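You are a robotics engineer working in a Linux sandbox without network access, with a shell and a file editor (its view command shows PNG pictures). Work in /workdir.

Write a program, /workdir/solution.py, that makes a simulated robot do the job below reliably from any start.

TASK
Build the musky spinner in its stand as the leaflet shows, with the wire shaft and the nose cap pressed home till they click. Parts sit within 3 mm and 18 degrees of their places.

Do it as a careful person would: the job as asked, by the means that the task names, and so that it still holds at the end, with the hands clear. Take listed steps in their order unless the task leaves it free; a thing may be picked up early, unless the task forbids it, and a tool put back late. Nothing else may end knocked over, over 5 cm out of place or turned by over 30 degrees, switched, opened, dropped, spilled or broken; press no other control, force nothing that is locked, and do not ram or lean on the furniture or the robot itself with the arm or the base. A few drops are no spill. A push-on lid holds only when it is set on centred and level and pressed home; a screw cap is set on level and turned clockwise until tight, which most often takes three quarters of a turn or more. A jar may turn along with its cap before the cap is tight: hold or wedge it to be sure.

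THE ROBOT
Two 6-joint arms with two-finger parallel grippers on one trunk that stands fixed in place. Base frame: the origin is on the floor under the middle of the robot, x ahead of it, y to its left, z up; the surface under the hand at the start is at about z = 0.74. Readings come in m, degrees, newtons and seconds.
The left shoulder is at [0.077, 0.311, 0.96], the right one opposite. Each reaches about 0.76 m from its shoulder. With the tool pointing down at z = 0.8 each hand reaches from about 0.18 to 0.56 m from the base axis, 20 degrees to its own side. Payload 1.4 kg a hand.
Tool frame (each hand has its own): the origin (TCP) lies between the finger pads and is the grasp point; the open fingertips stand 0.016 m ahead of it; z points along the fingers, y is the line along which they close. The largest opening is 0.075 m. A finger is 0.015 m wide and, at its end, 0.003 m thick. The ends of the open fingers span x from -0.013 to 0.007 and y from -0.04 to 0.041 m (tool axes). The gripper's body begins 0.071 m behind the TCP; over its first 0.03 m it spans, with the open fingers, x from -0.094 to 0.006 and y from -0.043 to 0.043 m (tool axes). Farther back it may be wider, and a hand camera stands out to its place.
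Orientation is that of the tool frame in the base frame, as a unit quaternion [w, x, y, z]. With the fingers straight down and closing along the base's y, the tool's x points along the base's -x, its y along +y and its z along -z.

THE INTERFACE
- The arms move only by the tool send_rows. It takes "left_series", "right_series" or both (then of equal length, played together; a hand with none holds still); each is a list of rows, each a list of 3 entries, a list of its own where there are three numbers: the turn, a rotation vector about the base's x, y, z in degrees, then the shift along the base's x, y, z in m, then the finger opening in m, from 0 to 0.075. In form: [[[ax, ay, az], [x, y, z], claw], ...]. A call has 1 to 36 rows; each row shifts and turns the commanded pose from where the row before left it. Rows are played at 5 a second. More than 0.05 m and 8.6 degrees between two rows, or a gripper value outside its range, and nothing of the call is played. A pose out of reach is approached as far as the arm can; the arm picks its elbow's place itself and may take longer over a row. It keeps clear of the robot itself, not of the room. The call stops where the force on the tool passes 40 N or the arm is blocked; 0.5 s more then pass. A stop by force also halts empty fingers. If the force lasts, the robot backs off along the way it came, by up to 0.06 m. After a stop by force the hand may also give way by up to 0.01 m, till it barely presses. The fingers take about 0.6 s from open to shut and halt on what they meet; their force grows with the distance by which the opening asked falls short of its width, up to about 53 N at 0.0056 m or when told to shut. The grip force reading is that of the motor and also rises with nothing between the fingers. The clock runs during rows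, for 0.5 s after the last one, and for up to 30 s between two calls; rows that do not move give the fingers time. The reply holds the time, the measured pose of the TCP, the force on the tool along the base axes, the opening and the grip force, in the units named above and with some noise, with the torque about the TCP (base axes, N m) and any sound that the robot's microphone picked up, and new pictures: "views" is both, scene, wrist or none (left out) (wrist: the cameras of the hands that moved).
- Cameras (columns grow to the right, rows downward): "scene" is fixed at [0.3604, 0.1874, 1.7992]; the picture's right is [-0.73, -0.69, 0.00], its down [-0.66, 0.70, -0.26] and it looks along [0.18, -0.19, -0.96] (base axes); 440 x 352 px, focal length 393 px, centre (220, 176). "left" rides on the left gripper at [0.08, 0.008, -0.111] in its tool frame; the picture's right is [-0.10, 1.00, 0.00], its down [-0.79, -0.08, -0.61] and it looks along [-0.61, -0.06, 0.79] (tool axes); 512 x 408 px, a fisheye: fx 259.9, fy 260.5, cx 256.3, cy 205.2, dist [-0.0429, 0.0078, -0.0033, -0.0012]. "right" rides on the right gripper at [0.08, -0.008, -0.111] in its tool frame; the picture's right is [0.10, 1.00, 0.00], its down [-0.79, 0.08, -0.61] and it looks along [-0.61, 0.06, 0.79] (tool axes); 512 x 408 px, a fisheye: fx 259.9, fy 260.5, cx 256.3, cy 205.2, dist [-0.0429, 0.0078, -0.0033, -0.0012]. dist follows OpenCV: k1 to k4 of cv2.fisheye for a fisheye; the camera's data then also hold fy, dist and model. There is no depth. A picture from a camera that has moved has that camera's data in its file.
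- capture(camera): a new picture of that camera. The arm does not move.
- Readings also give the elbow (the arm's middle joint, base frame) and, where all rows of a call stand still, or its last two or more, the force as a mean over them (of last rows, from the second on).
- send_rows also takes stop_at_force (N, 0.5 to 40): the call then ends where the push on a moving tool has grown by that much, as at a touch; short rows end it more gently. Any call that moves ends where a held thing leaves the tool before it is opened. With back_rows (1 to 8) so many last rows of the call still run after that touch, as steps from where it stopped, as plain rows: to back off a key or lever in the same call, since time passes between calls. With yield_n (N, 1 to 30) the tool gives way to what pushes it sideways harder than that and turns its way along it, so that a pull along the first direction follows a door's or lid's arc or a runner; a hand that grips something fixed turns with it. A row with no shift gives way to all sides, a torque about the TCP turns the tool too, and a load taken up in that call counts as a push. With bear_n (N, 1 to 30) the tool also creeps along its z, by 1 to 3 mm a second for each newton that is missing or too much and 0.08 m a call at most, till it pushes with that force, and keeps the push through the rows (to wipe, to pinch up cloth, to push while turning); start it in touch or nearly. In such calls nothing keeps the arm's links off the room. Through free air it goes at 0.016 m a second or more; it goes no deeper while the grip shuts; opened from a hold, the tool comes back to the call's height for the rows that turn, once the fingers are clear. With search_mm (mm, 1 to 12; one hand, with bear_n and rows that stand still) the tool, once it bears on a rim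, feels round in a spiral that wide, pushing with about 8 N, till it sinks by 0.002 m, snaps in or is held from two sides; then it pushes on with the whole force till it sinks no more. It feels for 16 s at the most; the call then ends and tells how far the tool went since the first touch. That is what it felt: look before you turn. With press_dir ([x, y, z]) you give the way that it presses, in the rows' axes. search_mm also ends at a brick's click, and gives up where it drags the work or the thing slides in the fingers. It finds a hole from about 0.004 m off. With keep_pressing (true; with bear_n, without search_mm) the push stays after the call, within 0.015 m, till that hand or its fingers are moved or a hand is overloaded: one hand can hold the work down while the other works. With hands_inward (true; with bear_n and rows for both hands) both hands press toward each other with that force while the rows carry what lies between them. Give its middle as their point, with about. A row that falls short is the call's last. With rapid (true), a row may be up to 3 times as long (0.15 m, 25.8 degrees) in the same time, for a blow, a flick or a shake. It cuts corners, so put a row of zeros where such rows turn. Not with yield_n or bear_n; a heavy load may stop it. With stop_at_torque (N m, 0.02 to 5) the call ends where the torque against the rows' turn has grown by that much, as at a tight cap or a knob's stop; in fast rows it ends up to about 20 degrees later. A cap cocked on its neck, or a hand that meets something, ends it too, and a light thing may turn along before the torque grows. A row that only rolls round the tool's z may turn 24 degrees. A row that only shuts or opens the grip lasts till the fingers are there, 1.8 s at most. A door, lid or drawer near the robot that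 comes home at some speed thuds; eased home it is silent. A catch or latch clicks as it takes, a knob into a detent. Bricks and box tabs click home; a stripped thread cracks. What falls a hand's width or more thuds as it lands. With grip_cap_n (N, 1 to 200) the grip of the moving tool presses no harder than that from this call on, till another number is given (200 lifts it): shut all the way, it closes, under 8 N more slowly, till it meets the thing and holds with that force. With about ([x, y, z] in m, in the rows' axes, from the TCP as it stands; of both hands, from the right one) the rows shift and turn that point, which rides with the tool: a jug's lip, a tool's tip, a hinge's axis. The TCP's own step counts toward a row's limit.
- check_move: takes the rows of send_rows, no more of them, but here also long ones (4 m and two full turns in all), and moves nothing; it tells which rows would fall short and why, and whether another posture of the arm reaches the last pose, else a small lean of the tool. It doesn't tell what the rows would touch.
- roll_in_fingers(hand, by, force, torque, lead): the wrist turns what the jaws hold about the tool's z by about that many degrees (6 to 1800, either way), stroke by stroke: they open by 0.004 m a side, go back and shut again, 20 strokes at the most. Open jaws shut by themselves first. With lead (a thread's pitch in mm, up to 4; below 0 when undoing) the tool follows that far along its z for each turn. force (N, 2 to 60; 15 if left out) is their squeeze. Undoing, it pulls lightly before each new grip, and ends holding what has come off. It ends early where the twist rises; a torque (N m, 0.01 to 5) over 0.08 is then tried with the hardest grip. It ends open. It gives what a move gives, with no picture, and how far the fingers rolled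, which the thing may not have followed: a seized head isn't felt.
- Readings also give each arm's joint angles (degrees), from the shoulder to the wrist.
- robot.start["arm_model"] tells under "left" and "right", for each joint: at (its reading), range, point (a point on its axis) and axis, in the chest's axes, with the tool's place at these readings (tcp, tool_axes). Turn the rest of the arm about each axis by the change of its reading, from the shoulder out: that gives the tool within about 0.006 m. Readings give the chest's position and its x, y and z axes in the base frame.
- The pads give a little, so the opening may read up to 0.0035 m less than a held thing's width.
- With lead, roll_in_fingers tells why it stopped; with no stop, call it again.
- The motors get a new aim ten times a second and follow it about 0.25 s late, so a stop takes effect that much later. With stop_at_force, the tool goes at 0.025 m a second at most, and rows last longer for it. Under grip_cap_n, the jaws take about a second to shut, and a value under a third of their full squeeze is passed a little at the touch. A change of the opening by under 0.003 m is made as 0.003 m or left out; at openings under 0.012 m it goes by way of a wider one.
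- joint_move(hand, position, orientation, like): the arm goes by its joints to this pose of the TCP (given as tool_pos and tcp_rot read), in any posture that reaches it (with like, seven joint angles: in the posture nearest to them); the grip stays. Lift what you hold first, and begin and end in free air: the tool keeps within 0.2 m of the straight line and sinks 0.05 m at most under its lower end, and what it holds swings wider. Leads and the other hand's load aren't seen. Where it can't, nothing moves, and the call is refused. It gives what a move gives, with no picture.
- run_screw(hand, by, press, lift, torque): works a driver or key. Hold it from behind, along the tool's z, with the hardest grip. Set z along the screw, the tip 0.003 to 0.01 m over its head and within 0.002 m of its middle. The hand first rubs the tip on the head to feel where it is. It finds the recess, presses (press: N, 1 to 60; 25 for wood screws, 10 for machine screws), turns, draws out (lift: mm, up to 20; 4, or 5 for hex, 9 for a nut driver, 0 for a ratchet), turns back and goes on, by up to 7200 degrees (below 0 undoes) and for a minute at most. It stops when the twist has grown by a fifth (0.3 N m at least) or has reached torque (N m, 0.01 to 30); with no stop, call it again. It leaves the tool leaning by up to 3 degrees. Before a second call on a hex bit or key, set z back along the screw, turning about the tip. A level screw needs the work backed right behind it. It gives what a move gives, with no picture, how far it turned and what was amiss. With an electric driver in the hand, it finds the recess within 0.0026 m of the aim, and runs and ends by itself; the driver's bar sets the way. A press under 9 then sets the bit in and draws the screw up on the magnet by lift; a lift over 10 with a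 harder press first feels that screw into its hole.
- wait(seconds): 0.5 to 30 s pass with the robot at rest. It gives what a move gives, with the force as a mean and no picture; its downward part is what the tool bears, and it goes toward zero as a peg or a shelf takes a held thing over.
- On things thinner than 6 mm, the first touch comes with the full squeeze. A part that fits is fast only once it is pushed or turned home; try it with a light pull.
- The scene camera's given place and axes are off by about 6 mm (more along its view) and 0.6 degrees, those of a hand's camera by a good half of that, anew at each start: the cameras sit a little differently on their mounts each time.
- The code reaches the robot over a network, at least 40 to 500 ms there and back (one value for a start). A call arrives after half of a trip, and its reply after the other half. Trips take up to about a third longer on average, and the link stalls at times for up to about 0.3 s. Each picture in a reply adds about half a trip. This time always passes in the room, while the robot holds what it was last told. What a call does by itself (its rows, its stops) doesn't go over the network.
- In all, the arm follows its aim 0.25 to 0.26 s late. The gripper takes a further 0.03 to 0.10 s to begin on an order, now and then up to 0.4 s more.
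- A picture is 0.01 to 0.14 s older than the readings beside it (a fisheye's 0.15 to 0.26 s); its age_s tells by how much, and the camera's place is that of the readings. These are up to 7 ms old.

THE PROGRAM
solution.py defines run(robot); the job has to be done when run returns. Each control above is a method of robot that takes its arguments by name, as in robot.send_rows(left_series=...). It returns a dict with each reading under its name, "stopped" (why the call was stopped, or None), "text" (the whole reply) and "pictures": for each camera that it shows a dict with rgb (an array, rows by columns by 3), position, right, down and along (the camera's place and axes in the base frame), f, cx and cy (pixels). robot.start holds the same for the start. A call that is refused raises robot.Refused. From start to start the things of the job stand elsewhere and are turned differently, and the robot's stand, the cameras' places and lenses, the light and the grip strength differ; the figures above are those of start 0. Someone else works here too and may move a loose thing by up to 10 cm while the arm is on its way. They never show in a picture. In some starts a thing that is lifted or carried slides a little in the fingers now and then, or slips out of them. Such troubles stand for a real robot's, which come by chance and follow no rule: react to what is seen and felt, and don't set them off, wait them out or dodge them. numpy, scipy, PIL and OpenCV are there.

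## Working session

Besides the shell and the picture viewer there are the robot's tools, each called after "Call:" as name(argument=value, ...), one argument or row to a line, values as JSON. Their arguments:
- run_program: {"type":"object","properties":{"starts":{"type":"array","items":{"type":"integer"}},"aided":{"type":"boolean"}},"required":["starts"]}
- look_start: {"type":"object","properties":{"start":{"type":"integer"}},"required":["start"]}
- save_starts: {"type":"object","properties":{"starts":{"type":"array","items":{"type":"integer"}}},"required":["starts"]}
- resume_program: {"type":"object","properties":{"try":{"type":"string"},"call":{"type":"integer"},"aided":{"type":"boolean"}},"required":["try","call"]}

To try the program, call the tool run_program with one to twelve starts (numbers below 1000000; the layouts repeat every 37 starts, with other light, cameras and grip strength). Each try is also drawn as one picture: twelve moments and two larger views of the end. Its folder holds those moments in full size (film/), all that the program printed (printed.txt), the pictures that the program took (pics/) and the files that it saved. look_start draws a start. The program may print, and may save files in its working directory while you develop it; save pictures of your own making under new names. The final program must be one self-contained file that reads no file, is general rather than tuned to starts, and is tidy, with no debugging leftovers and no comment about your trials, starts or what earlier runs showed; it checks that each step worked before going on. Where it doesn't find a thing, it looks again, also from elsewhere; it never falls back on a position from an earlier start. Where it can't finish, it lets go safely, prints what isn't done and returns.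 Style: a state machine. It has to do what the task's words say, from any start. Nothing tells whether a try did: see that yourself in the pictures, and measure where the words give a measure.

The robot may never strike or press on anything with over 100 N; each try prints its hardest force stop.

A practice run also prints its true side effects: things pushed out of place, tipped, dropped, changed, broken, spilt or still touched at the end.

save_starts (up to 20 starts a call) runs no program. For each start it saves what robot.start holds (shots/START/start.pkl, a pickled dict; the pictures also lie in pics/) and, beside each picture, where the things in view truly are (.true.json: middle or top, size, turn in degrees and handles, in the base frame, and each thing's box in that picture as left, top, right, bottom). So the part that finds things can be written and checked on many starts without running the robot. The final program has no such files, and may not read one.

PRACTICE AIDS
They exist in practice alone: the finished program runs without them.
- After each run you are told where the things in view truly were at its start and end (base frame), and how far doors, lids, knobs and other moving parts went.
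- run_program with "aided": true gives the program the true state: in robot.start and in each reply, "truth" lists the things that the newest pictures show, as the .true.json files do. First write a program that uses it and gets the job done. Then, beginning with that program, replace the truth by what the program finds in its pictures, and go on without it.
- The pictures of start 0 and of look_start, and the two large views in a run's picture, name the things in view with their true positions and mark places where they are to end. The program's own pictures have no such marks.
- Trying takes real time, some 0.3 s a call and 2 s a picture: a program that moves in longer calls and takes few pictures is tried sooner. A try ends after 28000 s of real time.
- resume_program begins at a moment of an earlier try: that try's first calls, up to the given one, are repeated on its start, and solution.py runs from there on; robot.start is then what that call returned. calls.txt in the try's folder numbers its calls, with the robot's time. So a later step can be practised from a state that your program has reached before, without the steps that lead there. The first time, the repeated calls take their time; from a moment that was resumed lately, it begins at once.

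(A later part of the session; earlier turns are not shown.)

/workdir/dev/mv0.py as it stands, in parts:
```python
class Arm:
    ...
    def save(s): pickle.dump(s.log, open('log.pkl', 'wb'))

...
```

```bash
cd /workdir; cat src/g_job.py
```

```text
# ---------------------------------------------------------------- the job

PROBES = np.array([0, 1.8, -1.8, 3.6, -3.6]) * MM
PATIENCE = 8


class Job:
    """The state machine. Each state does one step, checks it and returns the next state.

    survey, find, arrange, then for each part: choose, fetch, offer, align, thread, lower, (press,) release, check;
    then inspect, finish and report. A thing that stands badly goes from fetch to set_down. Any trouble leads to
    recover, which goes back to an earlier state; too many troubles with one part lead to give_up."""

    def __init__(self, robot):
        self.bench = Bench(robot)
        self.planner = Planner(self.bench)
        self.surveyed, self.built, self.setbacks, self.faults = False, [], [], []
        self.part = self.hand = self.grasp = self.target = None
        self.yaw, self.bias, self.probes, self.offers = 0.0, np.zeros(3), 0, 0

    def run(self):
        state = self.survey
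        while state:
            state = self.advance(state)

    def advance(self, state):
        try:
            return state()
        except Trouble as trouble:
            print(f'{state.__name__}: {trouble}')
            self.setbacks.append(trouble)
            if state in (self.give_up, self.finish):
                return self.finish if state == self.give_up else self.report
            return self.recover if len(self.setbacks) < PATIENCE else self.give_up

    @property
    def stand(self):
        return self.bench.things[STAND]

    # -- getting ready

    def survey(self):
        bench = self.bench
        bench.first_look()
        bench.find_board()
        bench.refine_arms((6, 4, 3, 2, 1.5))
        bench.refine_arms((3, 2, 1.5))
        bench.views += bench.scan(ON_BOARD)
        bench.refine_arms((3, 2, 1.5))
        self.surveyed = True
        return self.find

    def reorient(self):
        """Makes sure of the board's place before things are looked for again."""
        self.bench.follow_board()
        return self.find

    def find(self):
        for design in list(self.bench.missing):
            self.bench.locate(design)
        self.bench.views = []
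        return self.arrange

    def arrange(self):
        """Brings the stand to where both hands work well, and a spoon that could topple out of reach nearer."""
        bench, planner = self.bench, self.planner
        spoon = bench.things.get(LARGE_SPOON)
        place = planner.stand_place()
        if planner.awkwardness(self.stand.p) < max(0.08 if self.built else 0.03, planner.awkwardness(place) + 0.012):
            place = self.stand.p
        if spoon and spoon.T[2, 2] > 0.7 and min(hand.span(spoon.p) for hand in bench.hands) > 0.6:
            return self.make_way(LARGE_SPOON, place)
        if np.linalg.norm(place - self.stand.p) == 0:
            if not self.built:
                bench.measure(STAND)
            return self.choose
        for design, body in bench.things.items():
            gap = np.linalg.norm((skin_of(body.pieces, body.T) - place)[:, :2], axis=1).min()
            if design is not STAND and gap < 0.066:
                return self.make_way(design, place)
        bench.measure(STAND)
        self.part = STAND
        self.grasp, self.target = planner.shift(STAND, [place])
        return self.fetch

    def make_way(self, design, reserved):
        """Plans to set a loose part at a place that is easy to reach and clear of a reserved one."""
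        self.bench.measure(design)
        places = self.planner.free_places(design, self.bench.things[design].p, self.bench.hands, reserved)
        self.part = design
        self.grasp, self.target = self.planner.shift(design, places)
        return self.fetch

    # -- taking a part

    def choose(self):
        bench, planner = self.bench, self.planner
        if len(self.built) == len(LEAFLET):
            return self.inspect
        self.part = design = LEAFLET[len(self.built)]
        if not bench.seated(design):
            bench.measure(design)
        self.grasp, self.target = planner.building_grasp(design, bench.things[design].T), None
        neighbour, gap = planner.neighbour(design)
        if bench.seated(design) and gap < (0.008 if self.grasp else 0.07):
            return self.make_way(neighbour, design.seat)
        if self.grasp is None:
            places = planner.free_places(design, bench.things[design].p, bench.hands)
            self.grasp, self.target = planner.shift(design, places, build=True)
        return self.fetch

    def fetch(self):
        bench, design, grasp = self.bench, self.part, self.grasp
        self.hand = hand = grasp.hand
        self.offers = 0
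        self.planner.note_attempt(design, grasp)
        part = self.sight(bench.travel(hand, grasp.q, grasp.opening, picture=True))
        try:
            hand.settle(backed(part.T @ grasp.approach, 16 * MM), 2 * MM)
            stretched = hand.shortfall(hand.q) > 2 * MM
            reply = hand.glide(backed(part.T @ grasp.approach, 7 * MM), 0.003, picture=stretched, hold=5 * stretched)
            part = self.sight(reply) if stretched else part
            hand.settle(part.T @ grasp.approach, (1.5 if stretched else 1) * MM)
        except Trouble:
            hand.glide(backed(hand.T, STANDOFF), 0.004)
            raise
        hand.held = Body(part.pieces, grasp.closed(inverse(hand.T) @ part.T))
        del bench.things[design]
        hand.close()
        if not self.holding():
            raise Trouble(f'the {design.name} is not between the fingers')
        start = hand.T
        hand.bear(design.weight)
        hand.glide(shifted(start, 10 * MM * UP), 0.002)
        self.fit_held([hand.view(hand.glide(shifted(start, LIFT * UP), 0.004, picture=True))], [])
        return self.offer if self.target is None else self.set_down

    def sight(self, reply):
        """Fits the part that is to be taken, and corrects the hand's pose by the kit round it."""
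        bench, hand, design = self.bench, self.hand, self.part
        fits = []
        for aside in (0, 6 * MM):
            part = bench.loosened(design, bench.things[design].T, 0.7 * MM, 1.5 * DEG)
            view = bench.register(hand.view(reply), 1 * MM, 0.2 * DEG, (4, 3, 2, 1.5), [part], [design], aside)
            fits.append((view.matched + 2 * part.seen[0, 1], view, part))
        _, view, part = max(fits, key=first)
        if not bench.recognises(design, part, 0.44):
            bench.lose(design, part.p)
            raise Trouble(f'the {design.name} is not where it was')
        hand.drift = view.T @ inverse(hand.T @ hand.mount) @ hand.drift
        return part

    def holding(self):
        hand = self.hand
        return hand.claw == 0 and max(0.8 * MM, self.grasp.width - 5 * MM) < hand.opening < self.grasp.width + 5 * MM

    def fit_held(self, views, others):
        """Fits the held part, which may have slid between the pads or turned about them.

        The first view is the hand's own, which cannot judge depth. From the side, the fingers hide all of a bead,
        and too much of the other small parts to judge their tilt."""
        hand, design, pieces = self.hand, self.part, self.hand.held.pieces
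        views = views[:1] if design.tiny else views
        sight, across = unit((PAD - hand.mount[:3, 3]) * [1, 0, 1]), np.array([0.0, 1.0, 0.0])
        axes = hand.T[:3, :3] @ np.column_stack([sight, across, cross(sight, across)])
        others = [Body(b.pieces, b.T, weight=0) for b in others]
        turn = 0.1 * DEG if design.small else 1 * DEG if self.grasp.normal is None else 3 * DEG

        def fitted(T):
            body = Body(pieces, T, [0.7 * MM * (len(views) > 1), 0.3 * MM, 1 * MM, turn, 2 * turn, turn], axes)
            fit(views, [body] + others, (4, 2.5, 2, 1.5))
            return body

        part = fitted(hand.T @ hand.held.T)
        if min(match(part, k) for k in range(len(views))) < 0.6:
            slid = fitted(self.slid_pose(views, others, part.prior, axes))
            part = slid if match(slid) > match(part) + 0.12 else part
        if not self.bench.recognises(design, part, 0.35 if self.target is None and not design.tiny else 0.18):
            raise Trouble(f'the {design.name} does not show in the fingers')
        hand.held.T = inverse(hand.T) @ part.T

    def slid_pose(self, views, others, T, axes):
        """Of the poses to which the held part can have slid from T, the one that the views support best."""
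        pieces, pads, steps = self.hand.held.pieces, self.hand.pads, np.arange(-7, 8)
        deep, swing, along = (axes * [MM * (len(views) > 1), 3 * DEG * (not self.part.small), MM]).T

        def moved(shift, turn):
            return pose(pads + shift, rot(turn)) @ pose(-pads) @ T

        if self.part.bladed:
            shifts = np.array([a * deep + b * along for a in steps for b in steps])
            scores = np.array([sweep(views, [Body(pieces, moved(0, k * swing))], shifts, others) for k in steps])
            k, best = np.unravel_index(scores.argmax(), scores.shape)
            return moved(shifts[best], steps[k] * swing)
        for shift, turn in 2 * [move for move in ((along, 0 * UP), (0 * UP, swing), (deep, 0 * UP)) if np.any(move)]:
            poses = [moved(k * shift, k * turn) for k in steps]
            scores = [sum(support(v, Body(pieces, P), others) for v in views) for P in poses]
            T = poses[np.argmax(scores * (1 - 0.002 * steps ** 2))]
        return T

    def set_down(self):
        bench, hand, design = self.bench, self.hand, self.part
        above = hand.solve(shifted(self.target, LIFT * UP))
        bench.travel(hand, above, speed=0.015, hold=2)
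        hand.settle(shifted(self.target, 10 * MM * UP), 3 * MM)
        hand.glide(shifted(self.target, -1 * MM * UP), 0.002, free=False, hold=2)
        hand.bear(0.0)
        self.let_go(hand.T @ hand.held.T)
        hand.glide(backed(hand.T, STANDOFF), 0.004)
        return self.arrange

    def let_go(self, T):
        """Opens the fingers, and notes that what they held is at T."""
        hand = self.hand
        self.bench.things[self.part] = hand.held
        self.bench.place(self.part, T)
        hand.held, hand.burden = None, 0.0
        hand.grip(self.grasp.opening)

    # -- building it in

    def tool_for(self, height):
        """The tool's pose that puts the held part on the stand's axis with its foot at that height."""
        return self.stand.T @ pose(UP * height + self.bias, yawed(self.yaw)) @ inverse(self.hand.held.T)

    def offset(self):
        """How far the held part's leading end is aside from its way, the height of its foot, and its tilt."""
        T = inverse(self.stand.T) @ self.hand.T @ self.hand.held.T
        lead = apply(T, -UP * TANG * (self.part is SHAFT)) - self.bias
        return math.hypot(*lead[:2]), T[2, 3], angle_between(T[:3, 2], UP)

    def offer(self):
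        """One hand brings the part over the stand while the other goes to watch it from the side."""
        bench, hand, design = self.bench, self.hand, self.part
        watcher = bench.other(hand)
        self.bias, self.probes, self.offers, hand.clicked = np.zeros(3), 0, self.offers + 1, False
        turn = self.planner.turn_at_stand(design, hand, hand.held.T)
        if turn is None:
            raise Trouble(f'the {design.name} cannot be brought to the stand')
        self.yaw = turn[1]
        heights = hover_height(design), release_height(design, hand.held.T)
        above, below = (hand.solve(self.tool_for(height)) for height in heights)
        top, elevations = (STAND.height, (20, 30, 40)) if design is SHAFT else (TIP, (-8, 2, 12))
        T = hand.tool_at(above)
        post = self.planner.post(watcher, self.stand.p + UP * top, yaw_of(T[:3, 2] + T[:3, 0]),
                                 np.roll(elevations, 1 - self.offers),
                                 [hand.cloud(q) for q in np.linspace(above, below, 4)])
        if post is None:
            raise Trouble('there is no place to watch from')
        bench.travel(watcher, post, WIDE)
        bench.travel(hand, above, speed=0.025, hold=2)
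        if np.abs(watcher.q - post).max() > 8 * DEG:
            bench.travel(watcher, post, hold=2)
        return self.align

    def observe(self, reaches, reply=None):
        """Fits the stand and the held part to both cameras' pictures, and corrects both hands' poses by that."""
        hand, watcher = self.hand, self.bench.other(self.hand)
        mine, theirs = hand.view(reply), watcher.view()
        fingers, mine.own, as_read = Body(gripper(hand.opening), hand.T), [], theirs.T
        others = [fingers, Body(hand.held.pieces, hand.T @ hand.held.T, weight=0)]

        def fitted(shift):
            stand = Body(self.stand.pieces, shifted(self.stand.T, shift), [2 * MM, 2 * MM, MM, 0.3 * DEG, 0.3 * DEG, 0])
            theirs.T = as_read
            fit([mine, theirs.loosen([1.2 * MM] * 3 + [0.2 * DEG] * 3)], others + [stand], reaches)
            return min(match(stand, 0), match(stand, 1)), stand, theirs.T

        quality, stand, T = fitted(np.zeros(3))
        if quality < 0.6:
            offsets, theirs.T = grid(8 * MM, 0.5 * MM), as_read
            score = sweep([mine, theirs], [Body(self.stand.pieces, self.stand.T)], offsets, others)
            quality, stand, T = max((quality + 0.05, stand, T), fitted(offsets[score.argmax()]), key=first)
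        if quality < 0.35:
            raise Trouble('the stand does not show where it should')
        theirs.T, correction = T, self.stand.T @ inverse(stand.T)
        watcher.drift = correction @ T @ inverse(as_read) @ watcher.drift
        self.fit_held([mine, theirs.loosen([0] * 6)], [fingers, stand])
        hand.drift = correction @ hand.drift

    def align(self):
        """Comes down in stages, correcting at each."""
        hand, entry = self.hand, entry_height(self.part)
        self.observe((7, 5, 3, 2, 1.5))
        for stage, gap in enumerate((12, 7, 4, 4, 4, 4, 4, 4)):
            self.observe((4, 2.5, 2, 1.5), hand.glide(self.tool_for(entry + gap * MM), 0.003, picture=True))
            aside, _, tilt = self.offset()
            if stage and aside < (0.7 + 0.1 * stage) * MM and tilt < (2 + 0.3 * stage) * DEG:
                return self.thread
        raise Trouble(f'the {self.part.name} does not line up')

    def thread(self):
        """Sets the part on; where it stays up, it is tried a little nearer and farther."""
        hand, entry = self.hand, entry_height(self.part)
        depth = unit((hand.T[:3, :3] @ (PAD - hand.mount[:3, 3])) * [1, 1, 0])
        hand.glide(self.tool_for(entry - 6 * MM), 0.0015, free=False, hold=2)
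        if self.offset()[1] > entry - 3 * MM:
            hand.stir(1.8 * MM)
        if self.offset()[1] < entry - 2.5 * MM and self.is_on(depth):
            return self.lower
        hand.glide(self.tool_for(entry + 12 * MM), 0.002, hold=2)
        self.probes += 1
        if self.probes == len(PROBES):
            raise Trouble(f'the {self.part.name} does not go on')
        self.bias = PROBES[self.probes] * depth
        return self.align

    def is_on(self, depth):
        """Whether the part has gone on and not past: a small one is tugged both ways, the others are seen there."""
        hand, entry = self.hand, entry_height(self.part)
        hand.glide(self.tool_for(entry - 9 * MM), 0.0015, free=False, hold=2)
        aside, height, _ = self.offset()
        if height > entry - 5 * MM:
            return False
        if self.part.small:
            ends = [hand.sway(np.outer(steps, depth) * MM) for steps in ((3, 6), (-4, -8, -12), (3, 6))]
            return (ends[0] - ends[1]) @ depth < (6 if aside < 2.2 * MM else 4.6) * MM
        self.observe((6, 4, 2.5, 2, 1.5))
        return self.offset()[0] < 3 * MM

    def lower(self):
        """Carries the part down. A loose part is held lightly, so that it can follow the wire."""
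        hand, design = self.hand, self.part
        height, end = self.offset()[1], release_height(design, hand.held.T)
        if design in PRESSED:
            hand.glide(self.tool_for(max(end, height - 5 * MM)), 0.002, free=False, hold=1)
            return self.press
        try:
            for stage in np.linspace(height, end, math.ceil(max(height - end, 1e-4) / 0.025) + 1)[1:]:
                hand.glide(self.tool_for(stage), 0.003, hold=1, grip_cap_n=10)
                if self.offset()[1] > stage + 8 * MM:
                    break
        except Trouble as trouble:
            print(f'The {design.name} is let go early: {trouble}')
        return self.release

    def press(self):
        """Pushes straight down, in strokes that grow till the click is heard."""
        hand = self.hand
        for force in (8, 12, 16, 20, 24, 28, 28, 32):
            if force > 20:
                self.observe((4, 2.5, 2, 1.5))
                self.grip_higher()
            if not hand.clicked:
                hand.stroke(self.tool_for(self.offset()[1]), force)
            if hand.clicked:
                return self.release
        raise Trouble(f'the {self.part.name} has not clicked')

    def grip_higher(self):
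        """Takes the shaft anew where the fingertips are so low on it that they would come to rest on the stand."""
        hand = self.hand
        part = hand.T @ hand.held.T
        rise = SHAFT.height - (hand.pads[2] - part[2, 3])
        if self.part is SHAFT and rise > 1.5 * MM and self.offset()[1] < STAND.height + 8 * MM:
            hand.grip(SHAFT.width + 5 * MM)
            hand.glide(shifted(hand.T, rise * UP), hold=2)
            hand.held.T = self.grasp.closed(inverse(hand.T) @ part)
            hand.close()

    def release(self):
        hand = self.hand
        self.let_go(self.stand.T @ pose(UP * seat_height(self.part), yawed(self.yaw)))
        away = -unit((hand.T[:3, 2] + hand.T[:3, 0]) * [1, 1, 0]) + 0.3 * UP
        hand.glide(shifted(hand.T, 0.04 * away), 0.005, hold=2)
        return self.check

    def fit_on_stand(self, views, parts):
        """Fits parts, given with their poses, to views of the stand; tells how each differs, or None if unseen."""
        bodies = [Body(d.pieces, T, [1 * MM, 1 * MM, 2.5 * MM, 1 * DEG, 1 * DEG, 6 * DEG * d.bladed]) for d, T in parts]
        stand = Body(self.stand.pieces if len(parts) == 1 else STAND.pieces, self.stand.T,
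                     [1 * MM, 1 * MM, 0.5 * MM, 0.2 * DEG, 0.2 * DEG, 0])
        fit([view.loosen([0.7 * MM] * 3 + [0.15 * DEG] * 3) for view in views], bodies + [stand], (5, 3, 2, 1.5))
        return [difference(inverse(stand.T) @ b.T, inverse(stand.prior) @ b.prior) if match(b) > 0.5 else None
                for b in bodies]

    def check(self):
        """Sees that the part sits in its place, and from then on counts it as a piece of the stand."""
        bench, design = self.bench, self.part
        T = bench.things[design].T
        off, = self.fit_on_stand([hand.view() for hand in bench.hands], [(design, T)])
        if off is None:
            views = bench.look_at(middle_of(design, T), elevations=(15, 25, 5), without=[design, STAND])
            off, = self.fit_on_stand(views, [(design, T)])
        if off is None:
            bench.lose(design, T[:3, 3])
            raise Trouble(f'the {design.name} is not on the stand')
        if design in PRESSED and not self.hand.clicked:
            bench.place(design, shifted(T, off[:3]))
            raise Trouble(f'the {design.name} is not pressed home')
        local = inverse(self.stand.T) @ bench.things.pop(design).T @ pose(R=yawed(off[5]))
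        self.stand.pieces = self.stand.pieces + [piece.placed(local) for piece in design.pieces]
        if design is LARGE_SPOON:
            self.planner.spoon_yaw = yaw_of(local[:3, 0])
        self.built.append((design, local))
        self.setbacks = []
        return self.choose

    # -- ending

    def inspect(self):
        """Looks at the whole spinner once more; the shaft is hidden by now, and the blades may hide a bead."""
        parts = [(design, self.stand.T @ local) for design, local in self.built]
        views = self.bench.look_at(self.stand.p + 0.17 * UP, distances=(0.24, 0.28, 0.33), elevations=(15, 25, 5),
                                   dip=12, without=[STAND])
        self.faults = [design for (design, _), off in zip(parts, self.fit_on_stand(views, parts))
                       if design is not SHAFT and (not design.tiny if off is None else abs(off[2]) > 3 * MM)]
        return self.finish

    def finish(self):
        for hand in 2 * self.bench.hands if self.surveyed else []:
            self.bench.park(hand)
        return self.report

    def report(self):
        undone = LEAFLET[len(self.built):]
        if undone:
            print('Not done; still to be built in:', ', '.join(design.name for design in undone))
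        elif self.faults:
            print('Built, but not seen in place at the end:', ', '.join(design.name for design in self.faults))
        else:
            print('The spinner is built.')

    # -- when something goes wrong

    def over_stand(self):
        return self.part is not STAND and np.linalg.norm((self.hand.pads - self.stand.p)[:2]) < 0.02

    def recover(self):
        """Gets the working hand clear, and picks the step to go on from."""
        bench, hand = self.bench, self.hand
        if not self.surveyed:
            return self.survey
        if hand is None or hand.held is None:
            return self.reorient if len(self.setbacks) % 2 == 0 else self.find
        hand.play_rows([], hold=2)
        if not self.holding():
            if self.over_stand():
                return self.release
            self.let_go(hand.T @ hand.held.T)
            hand.relax()
            bench.lose(self.part, hand.pads)
            if hand.pads[2] < 0.07:
                hand.glide(backed(hand.T, STANDOFF), 0.004)
            return self.find
        if self.over_stand():
            rise = hover_height(self.part) + 0.01 - self.offset()[1]
            hand.glide(shifted(hand.T, UP * max(rise, 1 * MM)), 0.003)
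        if self.target is not None:
            return self.set_down
        if self.offers and (self.offers < 3 or self.part is SHAFT) and STAND not in bench.missing:
            bench.measure(STAND)
            return self.offer
        self.target = self.planner.drop_off(self.part, self.grasp, hand.held.T)
        return self.set_down

    def give_up(self):
        """Leaves what is in the hand on the wire if it is there, else on the board."""
        hand = self.hand
        if hand and hand.held:
            if self.over_stand() and self.offset()[1] < entry_height(self.part) - 4 * MM:
                self.release()
            else:
                if self.part is not STAND:
                    self.target = self.planner.drop_off(self.part, self.grasp, hand.held.T)
                self.set_down()
        return self.finish


def run(robot):
    Job(robot).run()
```

```bash
cd /workdir; cat src/d_hand.py
```

```text
# ---------------------------------------------------------------- one arm

class Trouble(Exception):
    """A step did not work out; the state machine decides what to try next."""


class NoWay(Trouble):
    """An arm has no clear way to where it should go, or has fallen short of it."""


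class Hand:
    """An arm with its gripper and camera. Poses are true ones, in the frame of the board."""
    # Errors between readings and truth: joint zeros, place of the shoulder, tool, sag, gear play.
    USUAL = np.concatenate([np.zeros(10), [-0.7 * DEG], np.zeros(7), np.radians([.04, .05, .25, -.11, -.03, -.035])])
    SPREAD = np.concatenate([np.radians([4, 1, 1, 3, 3, 3]), [.04, .04, .003], np.radians([.5, .5, .01]),
                             [.0007] * 3, np.radians([.15] * 3), np.radians([.02, .03, .15, .03, .02, .02])])
    PLAY = 0.125 * DEG
    FRICTION = np.radians([.1, .24, .14, .14, .06, .05])
    STIFFNESS = np.array([80.0, 80.0, 80.0, 10.0, 10.0, 10.0])

    def __init__(self, robot, name):
        self.robot, self.name = robot, name
        self.side = 1 if name == 'left' else -1
        self.chain = Chain(self.side)
        self.frame = pose()
        self.errors, self.drift = self.USUAL.copy(), pose()
        self.q, self.play = None, np.zeros(6)
        self.load, self.way = np.zeros(6), np.zeros(6)
        self.read(robot.start)
        self.aim, self.claw = self.q.copy(), WIDE
        self.mount = inverse(self.chain.forward(self.q)) @ self.camera_as_read(robot.start['pictures'][name])
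        self.held, self.burden, self.clicked, self.trail = None, 0.0, False, []

    @staticmethod
    def camera_as_read(picture):
        U, _, V = np.linalg.svd(np.array([picture['right'], picture['down'], picture['along']], float).T)
        return pose(picture['position'], U @ V)

    def read(self, reply):
        """Takes the joint angles from a reply, sharpened by the finer readings of the tool's pose."""
        w, x, y, z = reply[self.name + '_tcp_rot']
        tool = pose(reply[self.name + '_tool_pos'], Rotation.from_quat([x, y, z, w]).as_matrix())
        q = np.radians(np.delete(reply[self.name + '_joint angles'], 2))
        T, J = self.chain.jacobian(q)
        weight = np.repeat([5.0, 0.7], 3)
        q = q + np.linalg.lstsq(np.vstack([J * weight[:, None], np.eye(6)]),
                                np.append(difference(tool, T) * weight, np.zeros(6)), rcond=None)[0]
        self.pass_through(q)
        self.opening = reply[self.name + '_opening']
        self.force = np.array(reply[self.name + '_wrist_force'])

    def pass_through(self, q):
        if self.q is not None:
            self.play = np.clip(self.play + (q - self.q) / self.PLAY, -1, 1)
        self.q = q

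    # -- from readings to truth and back

    def bent(self, q, play, errors):
        """The true joint angles at these readings."""
        T, points, axes = self.chain.links(q)
        masses = np.array([1.5, 1.0, 0.45, 0.4, 0.6])
        centres = np.vstack([(points[1:5] + points[2:]) / 2, apply(T, [-0.04, 0, -0.09])])
        outward = cross(axes[1], UP)
        torque = [9.81 * masses[j - 1:] @ ((centres[j - 1:] - points[j]) @ outward) for j in (1, 2, 3)]
        true = q + errors[:6]
        true[1:4] += errors[18:21] * torque
        true[[0, 4, 5]] += errors[21:] * play[[0, 4, 5]]
        return true

    def base(self, errors):
        shoulder = self.chain.points[0]
        return self.drift @ self.frame @ nudged(pose(shoulder), errors[6:12]) @ pose(-shoulder)

    def tool_at(self, q, play=None, errors=None):
        errors = self.errors if errors is None else errors
        true = self.bent(q, self.play if play is None else play, errors)
        return self.base(errors) @ self.chain.forward(true) @ nudged(pose(), errors[12:18])

    @property
    def T(self):
        return self.tool_at(self.q)

    @property
    def pads(self):
        return apply(self.T, PAD)

    @property
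    def shoulder(self):
        return apply(self.base(self.errors), self.chain.points[0])

    def bearing(self, point):
        return yaw_of(point - self.shoulder)

    def span(self, points):
        """The level distance of points from the shoulder."""
        return np.linalg.norm((points - self.shoulder)[..., :2], axis=-1)

    @staticmethod
    def shortfall(q):
        """How much nearer the shoulder the tool may truly be than the readings tell; it grows with the stretch."""
        return 0.35 * MM / math.sin(max(q[2] - 14 * DEG, 18 * DEG) / 2) ** 2

    def solve(self, T, near=None, slack=0.0):
        """The readings at which the tool is truly at T, or None."""
        goal = inverse(self.base(self.errors)) @ T @ inverse(nudged(pose(), self.errors[12:18]))
        true = self.chain.solve(goal, None if near is None else near + self.errors[:6], slack)
        if true is None:
            return None
        q = true - self.errors[:6]
        q = q + true - self.bent(q, self.play, self.errors)
        room = 3 * DEG + slack
        return q if ((q > Chain.LOW - room) & (q < Chain.HIGH + room)).all() else None

    def calibrate(self, misses, rounds=3):
        """Fits the errors so that misses(errors), in standard deviations, become small."""
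        for _ in range(rounds):
            r = misses(self.errors)
            J = np.array([misses(self.errors + 1e-3 * d) - r for d in np.diag(self.SPREAD)]).T / 1e-3
            x, dx = (self.errors - self.USUAL) / self.SPREAD, np.zeros(len(self.SPREAD))
            for k in range(5):
                w = 1 / (1 + ((r + J @ dx) / 2.5) ** 2) if k else np.ones(len(r))
                dx = -np.linalg.solve(J.T @ (J * w[:, None]) + np.eye(len(x)), J.T @ (w * r) + x)
            self.errors = self.errors + dx * self.SPREAD

    # -- moving

    def give(self, force, q):
        """How far the joints' aims have to lead for the pads to exert this force."""
        T, J = self.chain.jacobian(q + self.errors[:6])
        return J.T @ np.append(force, cross(T[:3, :3] @ PAD, force)) / self.STIFFNESS

    def friction(self, q):
        """How far the joints stay behind their aims; the shoulder's friction grows as the arm reaches out."""
        return self.FRICTION + np.radians([0, np.interp(q[1] / DEG, (28, 50), (0, 0.14)), 0, 0, 0, 0])

    def lead(self, q):
        """How far the aims lead the joints there, for their load, their friction and what the hand carries."""
        return self.load + self.way * self.friction(q) + self.give(self.burden * UP, q)

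    def rows(self, aims):
        poses = [self.chain.forward(q) for q in [self.aim] + list(aims)]
        places = np.round([T[:3, 3] - poses[0][:3, 3] for T in poses], 4)
        return [[np.degrees(difference(b, a)[3:]).tolist(), step.tolist(), float(self.claw)]
                for a, b, step in zip(poses, poses[1:], np.diff(places, axis=0))]

    def paced(self, aims):
        """The aims, with more put in wherever a step is too long for a row."""
        steps = []
        for a, b in zip([self.aim] + list(aims), aims):
            d = difference(self.chain.forward(b), self.chain.forward(a))
            count = math.ceil(max(np.linalg.norm(d[:3]) / 0.045, np.linalg.norm(d[3:]) / (8 * DEG), 1))
            steps += list(np.linspace(a, b, count + 1)[1:])
        return steps

    def first_short(self, aims):
        """The index of the first of these aims that the robot would refuse to reach, or None."""
        verdict = self.robot.check_move(**{self.name + '_series': self.rows(aims)})
        short = re.search(r'fall short: row (\d+)', verdict['text'])
        return short and int(short[1]) - 1

    def play_rows(self, aims, hold=0, picture=False, opening=None, **options):
        """Leads the joints' aims through these angles, a row each, and reads where the arm has got to.

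        hold: so many still rows follow. opening: the fingers go to it in those."""
        rows, hold = self.rows(self.paced(aims)), max(hold, 3 * picture)
        if opening not in (None, self.claw):
            self.claw, hold = opening, 6
        rows += [[[0, 0, 0], [0, 0, 0], float(self.claw)]] * hold
        friction = self.friction(self.q)
        lag = self.lead(self.q) - self.way * friction
        for aim in aims[:-2]:
            self.pass_through(np.clip(self.q, aim - lag - friction, aim - lag + friction))
        for k in range(0, len(rows), 36):
            views = 'wrist' if picture and k + 36 >= len(rows) else 'none'
            try:
                reply = self.robot.send_rows(**{self.name + '_series': rows[k:k + 36]}, views=views, **options)
            except self.robot.Refused as refusal:
                reply = dict(self.robot.wait(seconds=0.5), stopped=str(refusal))
            self.clicked |= re.search('heard:.*(snap|click)', reply['text']) is not None
            if reply['stopped'] or 'out of reach' in reply['text']:
                self.read(self.robot.wait(seconds=0.5))
                self.aim, self.load = self.q, -self.give(self.burden * UP, self.q)
                if not reply['stopped'] and not len(aims):
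                    return reply
                raise Trouble(reply['stopped']) if reply['stopped'] else NoWay(f'the {self.name} arm falls short')
        self.read(reply)
        self.aim = aims[-1] if len(aims) else self.aim
        return reply

    def drive(self, path, free=True, **options):
        """Makes the joints follow a path. free: the tool touches nothing, so where they end tells their load."""
        start, aims = self.q, []
        for last, q in zip([start] + path, path):
            self.way = np.clip(self.way + (q - last) / (0.25 * DEG), -1, 1)
            aims.append(q + self.lead(q))
        reply = self.play_rows(aims, **options)
        if free:
            trust = 0.9 if np.abs(self.q - start).max() > 5 * DEG else 0.55
            self.load = self.load + trust * (self.aim - self.q - self.lead(self.q))
            if np.abs(self.load).max() > 3 * DEG and not self.burden:
                self.aim, self.load = self.q + self.way * self.friction(self.q), np.zeros(6)
        return reply

    def bear(self, weight):
        """Takes up a weight that rests in the fingers, or gives it back to its support, without moving it."""
        change, self.burden = self.give((weight - self.burden) * UP, self.q), weight
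        if change.any():
            self.play_rows([self.aim + change * share for share in np.linspace(0.1, 1, 10)], hold=2)

    def eased(self, corners, speed):
        """A path through joint angles on straight lines of the joints, easing in and out of each."""
        path, last = [], self.q
        for q in corners:
            mid = self.chain.forward((last + q) / 2)
            span = np.abs(difference(self.chain.forward(q), mid)) + np.abs(difference(mid, self.chain.forward(last)))
            n = math.ceil(max(np.linalg.norm(span[:3]) / speed, np.linalg.norm(span[3:]) / (5 * DEG),
                              np.abs(q - last).max() / (6 * DEG), 0.5) + 1)
            s = np.arange(1, n + 1) / n
            path += [last + (q - last) * t for t in s - 0.25 * np.sin(2 * math.pi * s) / (2 * math.pi)]
            last = q
        return path

    def follow(self, corners, speed=0.03, **options):
        path = self.eased(corners, speed)
        self.trail = (self.trail + [self.q] + corners[:-1])[-6:]
        return self.drive(path, **options)

    def allowed(self, corners):
        """Whether the robot's own care for its arms lets this one go that way."""
        path = self.eased(corners, 0.035)
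        return self.first_short([q + self.lead(q) for q in path[::-1 - (len(path) - 1) // 36][::-1]]) is None

    def line(self, T, step):
        """Joint angles along the straight way of the tool to T."""
        start = self.T
        d = difference(T, start)
        n = math.ceil(max(np.linalg.norm(d[:3]) / step, np.linalg.norm(d[3:]) / (3 * DEG), 1e-3))
        path = [self.q]
        for k in range(1, n + 1):
            path.append(self.solve(nudged(start, d * k / n), path[-1], slack=3 * DEG))
            if path[-1] is None:
                raise Trouble(f'the {self.name} arm cannot reach')
        return path[1:]

    def glide(self, T, step=0.006, **options):
        return self.drive(self.line(T, step), **options)

    def settle(self, T, within=1 * MM):
        """Goes to T, and corrects till the pads are that near to their place; it does not force its way."""
        miss = np.inf
        for _ in range(3):
            self.glide(T, 0.003)
            last, miss = miss, np.linalg.norm(self.pads - apply(T, PAD))
            if miss < within:
                break
            if miss > max(4 * MM, 0.8 * last):
                self.relax()
                raise Trouble(f'something is in the way of the {self.name} hand')

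    def relax(self):
        """Takes the joints' aims back to where the joints are."""
        self.load, self.way = np.zeros(6), np.zeros(6)
        self.play_rows([self.q + self.lead(self.q)], hold=2)

    def sway(self, shifts):
        """Leads the aim through shifts from where it is, and tells where the pads are then."""
        rest, J = self.aim, self.chain.jacobian(self.aim)[1]
        self.play_rows([rest + np.linalg.solve(J, np.append(d, [0, 0, 0])) for d in shifts], hold=2)
        return self.pads

    def stir(self, radius):
        """Leads the aim twice round a level circle, and back to its middle."""
        self.sway([yawed(k * 50 * DEG) @ [radius, 0, 0] for k in range(15)] + [np.zeros(3)])

    def strength(self, q):
        """How hard the pads can push down from these joint angles before the aims come too near the robot."""
        push, hull = self.give(-UP, q), self.hull(self.opening)
        for force in range(32, 8, -2):
            aim = q + force * push
            if (np.clip(aim, Chain.LOW, Chain.HIGH) == aim).all() and gap_to(
                    ROBOT, apply(self.chain.forward(aim), hull)) > 4 * MM:
                return force
        return 8

    def stroke(self, T, force):
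        """From resting at T, pushes straight down with a force, as far as there is room, and eases off again."""
        q = self.line(T, 1.0)[-1]
        rest, push = q + self.lead(q), self.give(-UP, q)
        aims = [rest + f * push for f in range(0, force + 1, 4)]
        short = self.first_short(aims + [aims[-1] + push])
        aims = aims if short is None else aims[:max(1, short - 1)]
        self.play_rows(aims + aims[::-1], hold=1)

    def grip(self, opening, force=200, **options):
        self.claw = float(np.clip(opening, 0, WIDE))
        return self.play_rows([], hold=3, grip_cap_n=force, **options)

    def close(self):
        """Shuts the fingers gently, and then with all their force."""
        self.grip(0, 20)
        self.grip(0)

    # -- seeing

    def view(self, reply=None):
        """The hand camera's picture from a reply, or a new one, at the pose that the readings give."""
        if reply is None or self.name not in reply['pictures']:
            reply = self.robot.capture(camera=self.name)
        view = View(reply['pictures'][self.name], self.T @ self.mount)
        view.hand, view.q, view.play, view.tool = self, self.q, self.play, self.T
        view.own = [Body(gripper(self.opening), self.T, weight=0)]
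        return view

    def find_mount(self):
        """Places the camera on the gripper by the outlines of the open fingers."""
        picture, fits = self.robot.capture(camera=self.name)['pictures'][self.name], []
        for nearer in np.arange(-12, 13, 3) * MM:
            view = View(picture, backed(self.mount, -nearer), [3 * MM] * 3 + [0.25 * DEG] * 3)
            fingers = Body(gripper(self.opening), pose())
            slide(view, view, [fingers], np.zeros(3), 18)
            fit([view], [fingers], (6, 4, 3))
            view.prior, view.x = self.mount, np.linalg.solve(view.basis, difference(view.T, self.mount))
            fit([view], [fingers], (3, 2, 1.5))
            fits.append((match(fingers), view.T))
        quality, mount = max(fits, key=first)
        if quality > 0.8:
            self.mount = mount
        return quality > 0.8

    # -- room

    def bones(self, q):
        """The joints of the arm from the shoulder to the gripper, and the tool's pose."""
        T, points, _ = self.chain.links(q + self.errors[:6])
        base = self.base(self.errors)
        return apply(base, points[1:]), base @ T

    def camera_box(self):
        return apply(self.mount, [0, 0, -0.01])

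    def hull(self, opening):
        """Points on the gripper and its camera, in the tool's frame."""
        finger = np.vstack([p.skin for p in FINGER_PIECES]) + [0, opening / 2, 0]
        ball = self.camera_box() + 0.018 * unit([d for d in itertools.product((-1, 0, 1), repeat=3) if any(d)])
        return np.vstack([finger, finger * [1, -1, 1], ball] + [p.skin for p in HAND_PIECES])

    def cloud(self, q=None, opening=None):
        """Points on the whole arm, for the other one to keep clear of."""
        joints, T = self.bones(self.q if q is None else q)
        spine = np.vstack([np.linspace(a, b, 7) for a, b in zip(joints, joints[1:])])
        flesh = spine[:, None] + LIMB * np.vstack([np.eye(3), -np.eye(3)])
        return np.vstack([flesh.reshape(-1, 3), apply(T, self.hull(self.opening if opening is None else opening))])

    def balls(self, q, hull):
        """Centres and radii of balls that cover the arm where the robot itself takes it to be."""
        T, joints, _ = self.chain.links(q)
        spine = np.vstack([np.linspace(a, b, 7) for a, b in zip(joints[1:], joints[2:])])
        return np.vstack([spine, apply(T, hull[::5])]), np.repeat([0.062, 0.0], [len(spine), len(hull[::5])])


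class Room:
    """Distances between one arm and a cloud of points, the ground and what stands round the board."""
    LEVERS = np.array([.55, .55, .45, .27, .2, .14])

    def __init__(self, hand, points, opening, cargo=None, floor=-1.0, other=None):
        self.hand, self.points, self.opening, self.cargo, self.floor = hand, points, opening, cargo, floor
        self.hull, self.to_robot = hand.hull(opening), inverse(hand.base(hand.errors))
        self.rival = other and other.balls(other.q, other.hull(other.opening))

    def of_tool(self, T, ease=0.0):
        """ease: so much is added to the distances of the fingertips, which are placed more exactly."""
        local = apply(inverse(T), self.points)
        local = local[(np.abs(local - [0, 0, -0.06]) < [0.14, 0.11, 0.125]).all(1)]
        gaps = [0.05]
        if len(local):
            folded = np.column_stack([local[:, 0], np.abs(local[:, 1]) - self.opening / 2, local[:, 2]])
            gaps += [piece.distance(folded).min() + ease * share for piece, share in zip(FINGER_PIECES, (1, 0.75, 0))]
            gaps += [piece.distance(local).min() for piece in HAND_PIECES]
            gaps.append(np.linalg.norm(local - self.hand.camera_box(), axis=1).min() - 0.018)
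        X = apply(T, self.hull) + UP * ease * (self.hull[:, 2:] > -0.012)
        if self.cargo is not None:
            load = apply(T, self.cargo)
            near = self.points[((self.points > load.min(0) - 0.03) & (self.points < load.max(0) + 0.03)).all(1)]
            if len(near):
                gaps.append(cKDTree(load).query(near)[0].min() - 2 * MM)
            X = np.vstack([X, load])
        gaps.append((X[:, 2] - np.maximum(ground(X), self.floor)).min())
        return min(gaps + [gap_to(KEEP_OUT, X), gap_to(ROBOT, apply(self.to_robot, X))])

    def of_arm(self, q, ease=0.0):
        joints, T = self.hand.bones(q)
        as_read = apply(self.hand.chain.forward(q), self.hull)
        gap = min(self.of_tool(T, ease), joints[:, 2].min() - 0.05, gap_to(ROBOT, as_read))
        if self.rival:
            centres, radii = self.hand.balls(q, self.hull)
            gap = min(gap, (cdist(centres, self.rival[0]) - radii[:, None] - self.rival[1]).min())
        high = self.points[self.points[:, 2] > joints[:, 2].min() - 0.1]
        if len(high):
            for a, b in zip(joints, joints[1:]):
                t = np.clip((high - a) @ (b - a) / ((b - a) @ (b - a)), 0, 1)
                gap = min(gap, np.linalg.norm(high - a - t[:, None] * (b - a), axis=1).min() - LIMB)
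        return gap

    def passable(self, a, b, margins, most):
        """Whether the straight line of the joints from a to b keeps clear; the margins hold at its ends."""
        length = np.abs(b - a) @ self.LEVERS
        s = 0.0
        while s < length:
            needed = min(most, margins[0] + 4 * most * s, margins[1] + 4 * most * (length - s))
            gap = self.of_arm(a + (b - a) * s / length)
            if gap < needed:
                return False
            s += max(gap, 0.012)
        return True

    def route(self, goal, thorough=False):
        """Corners of a clear way of the joints to the goal, with as wide a berth as can be had; or None."""
        hand = self.hand
        nodes = [hand.q, goal] + hand.trail * thorough
        for q, (up, back) in itertools.product(nodes[:2], ((.04, 0), (.1, 0), (0, .06), (.06, .1), (.16, .12))):
            T = hand.tool_at(q)
            nodes.append(hand.solve(shifted(T, up * UP - back * unit((T[:3, 3] - hand.shoulder) * [1, 1, 0])), q))
        nodes += [hand.solve(backed(hand.tool_at(q), 0.07), q) for q in nodes[:2]]
        for swing, posture in itertools.product((-15, 10, 35), ((-5, 105, 45), (15, 70, 20), (-25, 110, 40))):
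            nodes.append(np.radians([swing, *posture, 90, 0]))
        way = self.shortest(nodes, 0.022) or self.shortest(nodes, 0.01)
        if way is None and thorough:
            scatter = np.random.default_rng(0).normal(size=(40, 6)) * np.linspace(0.01, 0.06, 40)[:, None]
            nodes += [np.clip(q + d / self.LEVERS, Chain.LOW, Chain.HIGH) for q in nodes[:2] for d in scatter]
            way = self.shortest(nodes, 0.008)
        return way

    def shortest(self, nodes, most):
        """The shortest way from the first node to the second that keeps that far from things where it can."""
        nodes = [q for q in nodes if q is not None]
        margins = [self.of_arm(q) - 2 * MM for q in nodes]

        def length(a, b):
            return np.linalg.norm((nodes[a] - nodes[b]) * self.LEVERS)

        queue, done = [(0.0, 0.0, [0])], set()
        while queue:
            _, cost, way = heapq.heappop(queue)
            here = way[-1]
            if here in done or (len(way) > 1 and not self.passable(
                    nodes[way[-2]], nodes[here], (margins[way[-2]], margins[here]), most)):
                continue
            if here == 1:
                return [nodes[k] for k in way[1:]]
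            done.add(here)
            for k in range(1, len(nodes)):
                if k not in done and (k == 1 or margins[k] > most / 2):
                    further = cost + length(here, k) + 0.03
                    heapq.heappush(queue, (further + length(k, 1), further, way + [k]))
        return None
```

View /workdir/runs/040_start75/fits/246_observe.png

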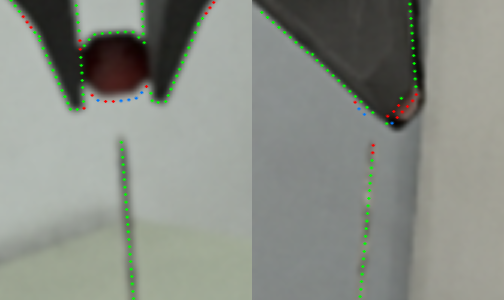

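```bash
cd /workdir; cat > dev/_s.py <<'EOF'
import sys
from PIL import Image
run=sys.argv[1]; names=sys.argv[2:]
ims=[Image.open(f'/workdir/runs/{run}/fits/{n}.png') for n in names]
W=1500
rows=[];cur=[];w=0
for im in ims:
    if w+im.width>W: rows.append(cur);cur=[];w=0
    cur.append(im);w+=im.width+4
rows.append(cur)
H=sum(max(i.height for i in r)+4 for r in rows)
out=Image.new('RGB',(max(sum(i.width+4 for i in r) for r in rows),H),'white');y=0
for r in rows:
    x=0
    for i in r: out.paste(i,(x,y));x+=i.width+4
    y+=max(i.height for i in r)+4
out.save('/tmp/s.png');print(out.size)
EOF
python3 dev/_s.py 040_start75 226_pick 235_held 275_pick 283_held 293_observe 495_observe 544_pick 553_held 568_observe; ls runs/040_start75/fits | tail -50 | tr '\n' ' '; cat src/b_shapes.py
```

```text
(1380, 1212)
417_observe.png 419_observe.png 421_observe.png 426_observe.png 428_observe.png 430_observe.png 435_observe.png 437_observe.png 439_observe.png 441_observe.png 446_observe.png 448_observe.png 450_observe.png 456_observe.png 458_observe.png 460_observe.png 475_measure.png 475_search_first.png 477_pick.png 484_held.png 491_observe.png 493_observe.png 495_observe.png 509_check.png 511_pick.png 518_held.png 524_observe.png 526_observe.png 528_observe.png 541_check.png 544_pick.png 553_held.png 560_observe.png 562_observe.png 564_observe.png 566_observe.png 568_observe.png 586_check.png 591_search_green.png 597_search_green.png 602_measure.png 604_pick.png 616_search_green.png 621_search_green.png 627_measure.png 633_measure.png 646_measure.png 651_measure.png 663_measure.png 667_measure.png 

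# ---------------------------------------------------------------- shapes (sizes in mm)

class Piece:
    """A convex solid given by points on it, or a wire or an edge given by points along it.

    A piece without a colour only hides others. zone tells which points of its outline can be trusted."""

    def __init__(self, points, colour, kind='solid', zone=None):
        self.points = np.asarray(points, float) * MM
        self.colour, self.kind, self.zone = colour, kind, zone

    def skin(self):
        """Points a few millimetres apart all over the piece."""
        if self.kind != 'solid':
            return self.points
        step = np.clip(np.ptp(self.points, axis=0).max() / 8, 3 * MM, 12 * MM)
        cloud = []
        for a, b, c in self.points[ConvexHull(self.points).simplices]:
            n = int(2 * max(np.linalg.norm(b - a), np.linalg.norm(c - a), np.linalg.norm(c - b)) / step) + 1
            cloud += [a + (b - a) * i / n + (c - a) * j / n for i in range(n + 1) for j in range(n + 1 - i)]
        cloud = np.array(cloud)
        cloud = cloud[np.argsort(-np.linalg.norm(cloud - cloud.mean(0), axis=1))]
        return cloud[np.unique(np.floor(cloud / step), axis=0, return_index=True)[1]]

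    def faces(self):
        return np.unique(ConvexHull(self.points).equations.round(5), axis=0)

    def placed(self, T):
        return Piece(apply(T, self.points) / MM, self.colour, self.kind)

    def distance(self, X):
        """A lower bound of the distances of points from this solid."""
        return (self.faces[:, :3] @ X.T + self.faces[:, 3:]).max(0)

    def meets(self, eye, rays):
        """How far each ray from the eye goes before it meets this solid; infinite where it misses."""
        slope = rays @ self.faces[:, :3].T + 1e-12
        t = -(self.faces[:, :3] @ eye + self.faces[:, 3]) / slope
        enter, leave = np.where(slope < 0, t, 0).max(1), np.where(slope > 0, t, np.inf).min(1)
        return np.where(enter < leave, enter, np.inf)


def gap_to(solids, X):
    return min(solid.distance(X).min() for solid in solids)


def turned(profile, colour, at=(0, 0), sides=24):
    """A solid of revolution about z; the profile lists (radius, height)."""
    a = np.arange(sides) * 2 * math.pi / sides
    grow = 2 / (1 + math.cos(math.pi / sides))
    rings = [np.column_stack([at[0] + grow * r * np.cos(a), at[1] + grow * r * np.sin(a), np.full(sides, z)])
             for r, z in profile]
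    return Piece(np.vstack(rings), colour)


def box(x, y, z, colour):
    return Piece(list(itertools.product(x, y, z)), colour)


def near_tips(X):
    return X[:, 2] > -0.028


FINGER = [[(7, .2, 13.7), (-4.5, 0, 13.7), (7, 2.7, 13.7), (-4.4, 2.7, 13.7)],
          [(7.1, .3, -9.4), (-24.9, .6, -9.4), (6.4, 7.1, -9.4), (-24.7, 7.1, -9.4)],
          [(7.1, 2, -40), (-52.6, 2.8, -40), (7.5, 17.2, -40), (-52, 17.2, -40)],
          [(7.5, 1, -68), (-80, 1, -68), (7.5, 30, -68), (-80, 30, -68), (7.5, 28, -54), (-60, 28, -54)]]
FINGER_PIECES = [Piece(a + b, None) for a, b in zip(FINGER, FINGER[1:])]
PALM = box((-94, 8), (-46, 46), (-102, -63), None)
HAND_PIECES = [PALM, box((-78, -10), (-34, 34), (-145, -102), None), box((-10, 80), (-13, 13), (-126, -110), None)]
ROBOT = [box((-200, 160), (-170, 170), (500, 1030), None), box((-200, 170), (-400, 400), (500, 890), None),
         *(turned([(68, 890), (68, 1030)], None, (60, y), 12) for y in (300, -300))]
LIMB, WIDE = 56 * MM, 75 * MM
PAD, WRIST = np.array([(2.0, 0.0, 8.2), (-44.0, 0.0, -167.0)]) * MM


def gripper(opening):
    """The fingers and the palm in the tool's frame."""
    pieces = [PALM]
    for side, (k, piece) in itertools.product((1, -1), enumerate(FINGER_PIECES)):
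        points = (piece.points + [0, opening / 2, 0]) * [1, side, 1] / MM
        pieces.append(Piece(points, 'black' if k < 2 else None, zone=near_tips))
    return pieces


def bead(colour):
    return [turned([(r, 6 + side * z) for r, z in ((3.8, 6), (5.6, 4), (6.5, 2), (6.8, 0)) for side in (1, -1)],
                   colour)]


def twin_spoon(length, width, colour):
    """A hub with its foot at the origin and two blades that hang from it in the xz plane."""
    pieces = [turned([(5.4, 0), (6, .6), (6, 15.4), (5.4, 16)], 'steel')]
    a, flare = np.arange(32)[:, None] * math.pi / 16, 34.2 * DEG
    for side in (1, -1):
        along = np.array([side * math.sin(flare), 0, -math.cos(flare)])
        normal = np.array([side * math.cos(flare), 0, math.sin(flare)])
        rim = np.cos(a) * along * length / 2 + np.sin(a) * [0, width / 2, 0]
        middle = np.array([side * 8.1, 0, 2.2]) + along * length / 2
        pieces.append(Piece(np.vstack([middle + rim, middle + .7 * rim + .8 * normal,
                                       middle + .7 * rim - .8 * normal]), colour))
    return pieces


def peg(place, radius, height):
    """A wooden peg with a pin on top."""
    return [turned([(radius, .6), (radius, height)], 'wood', place),
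            turned([(1, height), (1, height + 6.5)], None, place, sides=4)]


class Design:
    """What is known of a part before it is seen. Its origin is at its foot, z along its bore.

    pinch: the height at which it is gripped, and its width there. seat: its place in the kit, if it has one.
    rests: its tilts at rest, in degrees. leans: the angles between the fingers and its bore that suit it best."""

    def __init__(self, name, pieces, height, pinch, seat=None, rests=(0, 90), leans=(42, 50, 34, 58), weight=0.0):
        self.name, self.pieces, self.rests, self.weight = name, pieces, rests, weight
        self.height, self.pinch_height, self.width = height * MM, pinch[0] * MM, pinch[1] * MM
        self.seat = None if seat is None else np.array(seat) * MM
        self.leans = leans + tuple(a for a in (66, 74, 82, 90, 25, 100, 12, 110, 0) if a not in leans)
        self.bladed, self.tiny = 'spoon' in name, 'bead' in name
        self.colour = pieces[self.bladed].colour
        self.mark = np.vstack([piece.points for piece in pieces if piece.colour == self.colour])
        self.points = np.vstack([piece.points for piece in pieces])
        self.small = np.ptp(self.points, axis=0).max() < 30 * MM
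        self.contrast = 0.68 if self.colour == 'silver' else 1.0


WIRE_LENGTH = 201 * MM
STAND = Design('stand', [turned([(11.8, 16), (11.8, 61.3), (11.1, 62)], 'brass'),
                         turned([(54.4, 0), (54.4, 15), (53.4, 16)], 'black', sides=48)], 62, (50, 24),
               rests=(0,), leans=(30, 20, 40, 48), weight=8.5)
SHAFT = Design('wire shaft', [turned([(7.6, 0), (7.6, 10.5), (6.6, 11.5)], 'red'),
                              turned([(3.4, -12), (3.4, 0)], 'steel'), turned([(3.4, -18.5), (3.4, -12)], None),
                              Piece([(0, 0, z) for z in np.linspace(14, WIRE_LENGTH / MM, 48)], 'steel', 'wire')],
               11.5, (9.8, 16), (90, 125, 24.5), rests=(88,), leans=(58, 62, 55))
SKIRT = Design('skirt', [turned([(14.5, 0), (16.6, 3), (15.4, 15), (12, 27), (7.6, 38)], 'orange'),
                         turned([(7, 38), (7, 47.3), (6.3, 48)], 'black')],
               48, (45.5, 14), rests=(0, 100), leans=(57, 50, 42, 34))
BULLET = Design('bullet weight', [turned([(7.2, 0), (7.8, 1), (7.8, 9), (7.3, 14), (6.2, 18), (4.3, 22)], 'purple')],
                22, (10.5, 16), (-90, 130, 14), leans=(57, 50, 42, 34))
BODY = Design('brass body', [turned([(4.1, 0), (5.6, 4), (6.7, 9), (7, 18), (6.6, 22), (4.9, 26)], 'brass')],
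              26, (15, 14), (-70, 200, 14))
FIRST_RED = Design('first red bead', bead('red'), 12, (6.5, 14), (-100, -130, 14), leans=(50, 42, 34))
SECOND_RED = Design('second red bead', bead('red'), 12, (6.5, 14), (-30, -200, 14))
GREEN = Design('green bead', bead('green'), 12, (6.5, 14), (-100, -200, 14))
WHITE = Design('white bead', bead('white'), 12, (6.5, 14), (-30, -130, 14))
LARGE_SPOON = Design('large twin spoon', twin_spoon(46.3, 32.4, 'brass'), 16, (12, 12), rests=(0, 110))
SMALL_SPOON = Design('small twin spoon', twin_spoon(34.1, 24.6, 'silver'), 16, (12, 12), rests=(104, 0))
NOSE = Design('nose cap', [turned([(6, 0), (6.7, .7), (6.9, 13.3), (4.2, 18.2)], 'black'),
                           turned([(3, 18.2), (4.5, 22), (2, 26)], None, sides=8)], 26, (10.5, 14), (-10, 140, 14))
PRESSED = (SHAFT, NOSE)
LEAFLET = [SHAFT, SKIRT, BULLET, FIRST_RED, BODY, GREEN, LARGE_SPOON, WHITE, SECOND_RED, SMALL_SPOON, NOSE]

# The kit's board gives the frame of the work: its top's middle is the origin, x leads away from the robot.
BOARD = np.array([170, 280]) * MM
TABLE = -9 * MM
RIM = np.array([(-169.8, -279.7, -.9), (169.2, -279.7, -.9), (169.2, 279.8, -.9), (-169.8, 279.8, -.9)]) * MM
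PEGS = sum((peg(d.seat[:2] / MM, 4.3, 14) for d in LEAFLET[2:] if d.seat is not None),
           peg((100, -100), 4.3, 34.5) + peg((90, -210), 4.3, 44) + peg((90, 220), 12, 7.5)
           + [box((73, 107), (108, 142), (0, 24.5), 'wood')])
LABEL = np.array([(-165.4, -80.3, .2), (-150.7, -80.3, .2), (-150.7, 80.3, .2), (-165.4, 80.3, .2)]) * MM
FIELD = np.array([(-185, -292, -9), (225, -292, -9), (225, 292, -9), (-185, 292, -9)]) * MM
# Room left for what stands beside and behind the board.
KEEP_OUT = [box((-200, 200), (297, 700), (-20, 75), None), box((-200, 200), (325, 700), (-20, 130), None),
            box((-160, 160), (-700, -298), (-20, 56), None), box((240, 600), (-400, 400), (-20, 300), None)]


def ground(X):
    """The height of the board or the table under points."""
    return np.where((np.abs(np.asarray(X)[..., :2]) < BOARD).all(-1), 0.0, TABLE)


def board_edges(eye):
    """The edges of the board's label, and those of the board that show against the table from there."""
    def sides(corners):
        return list(zip(corners, np.roll(corners, -1, 0)))

    rim = [(a, b) for a, b in sides(RIM) if (eye - a) @ cross(b - a, UP) < 0]
    return [Piece(np.linspace(a, b, 22)[1:-1] / MM, 'board', 'edge') for a, b in rim + sides(LABEL)]
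```

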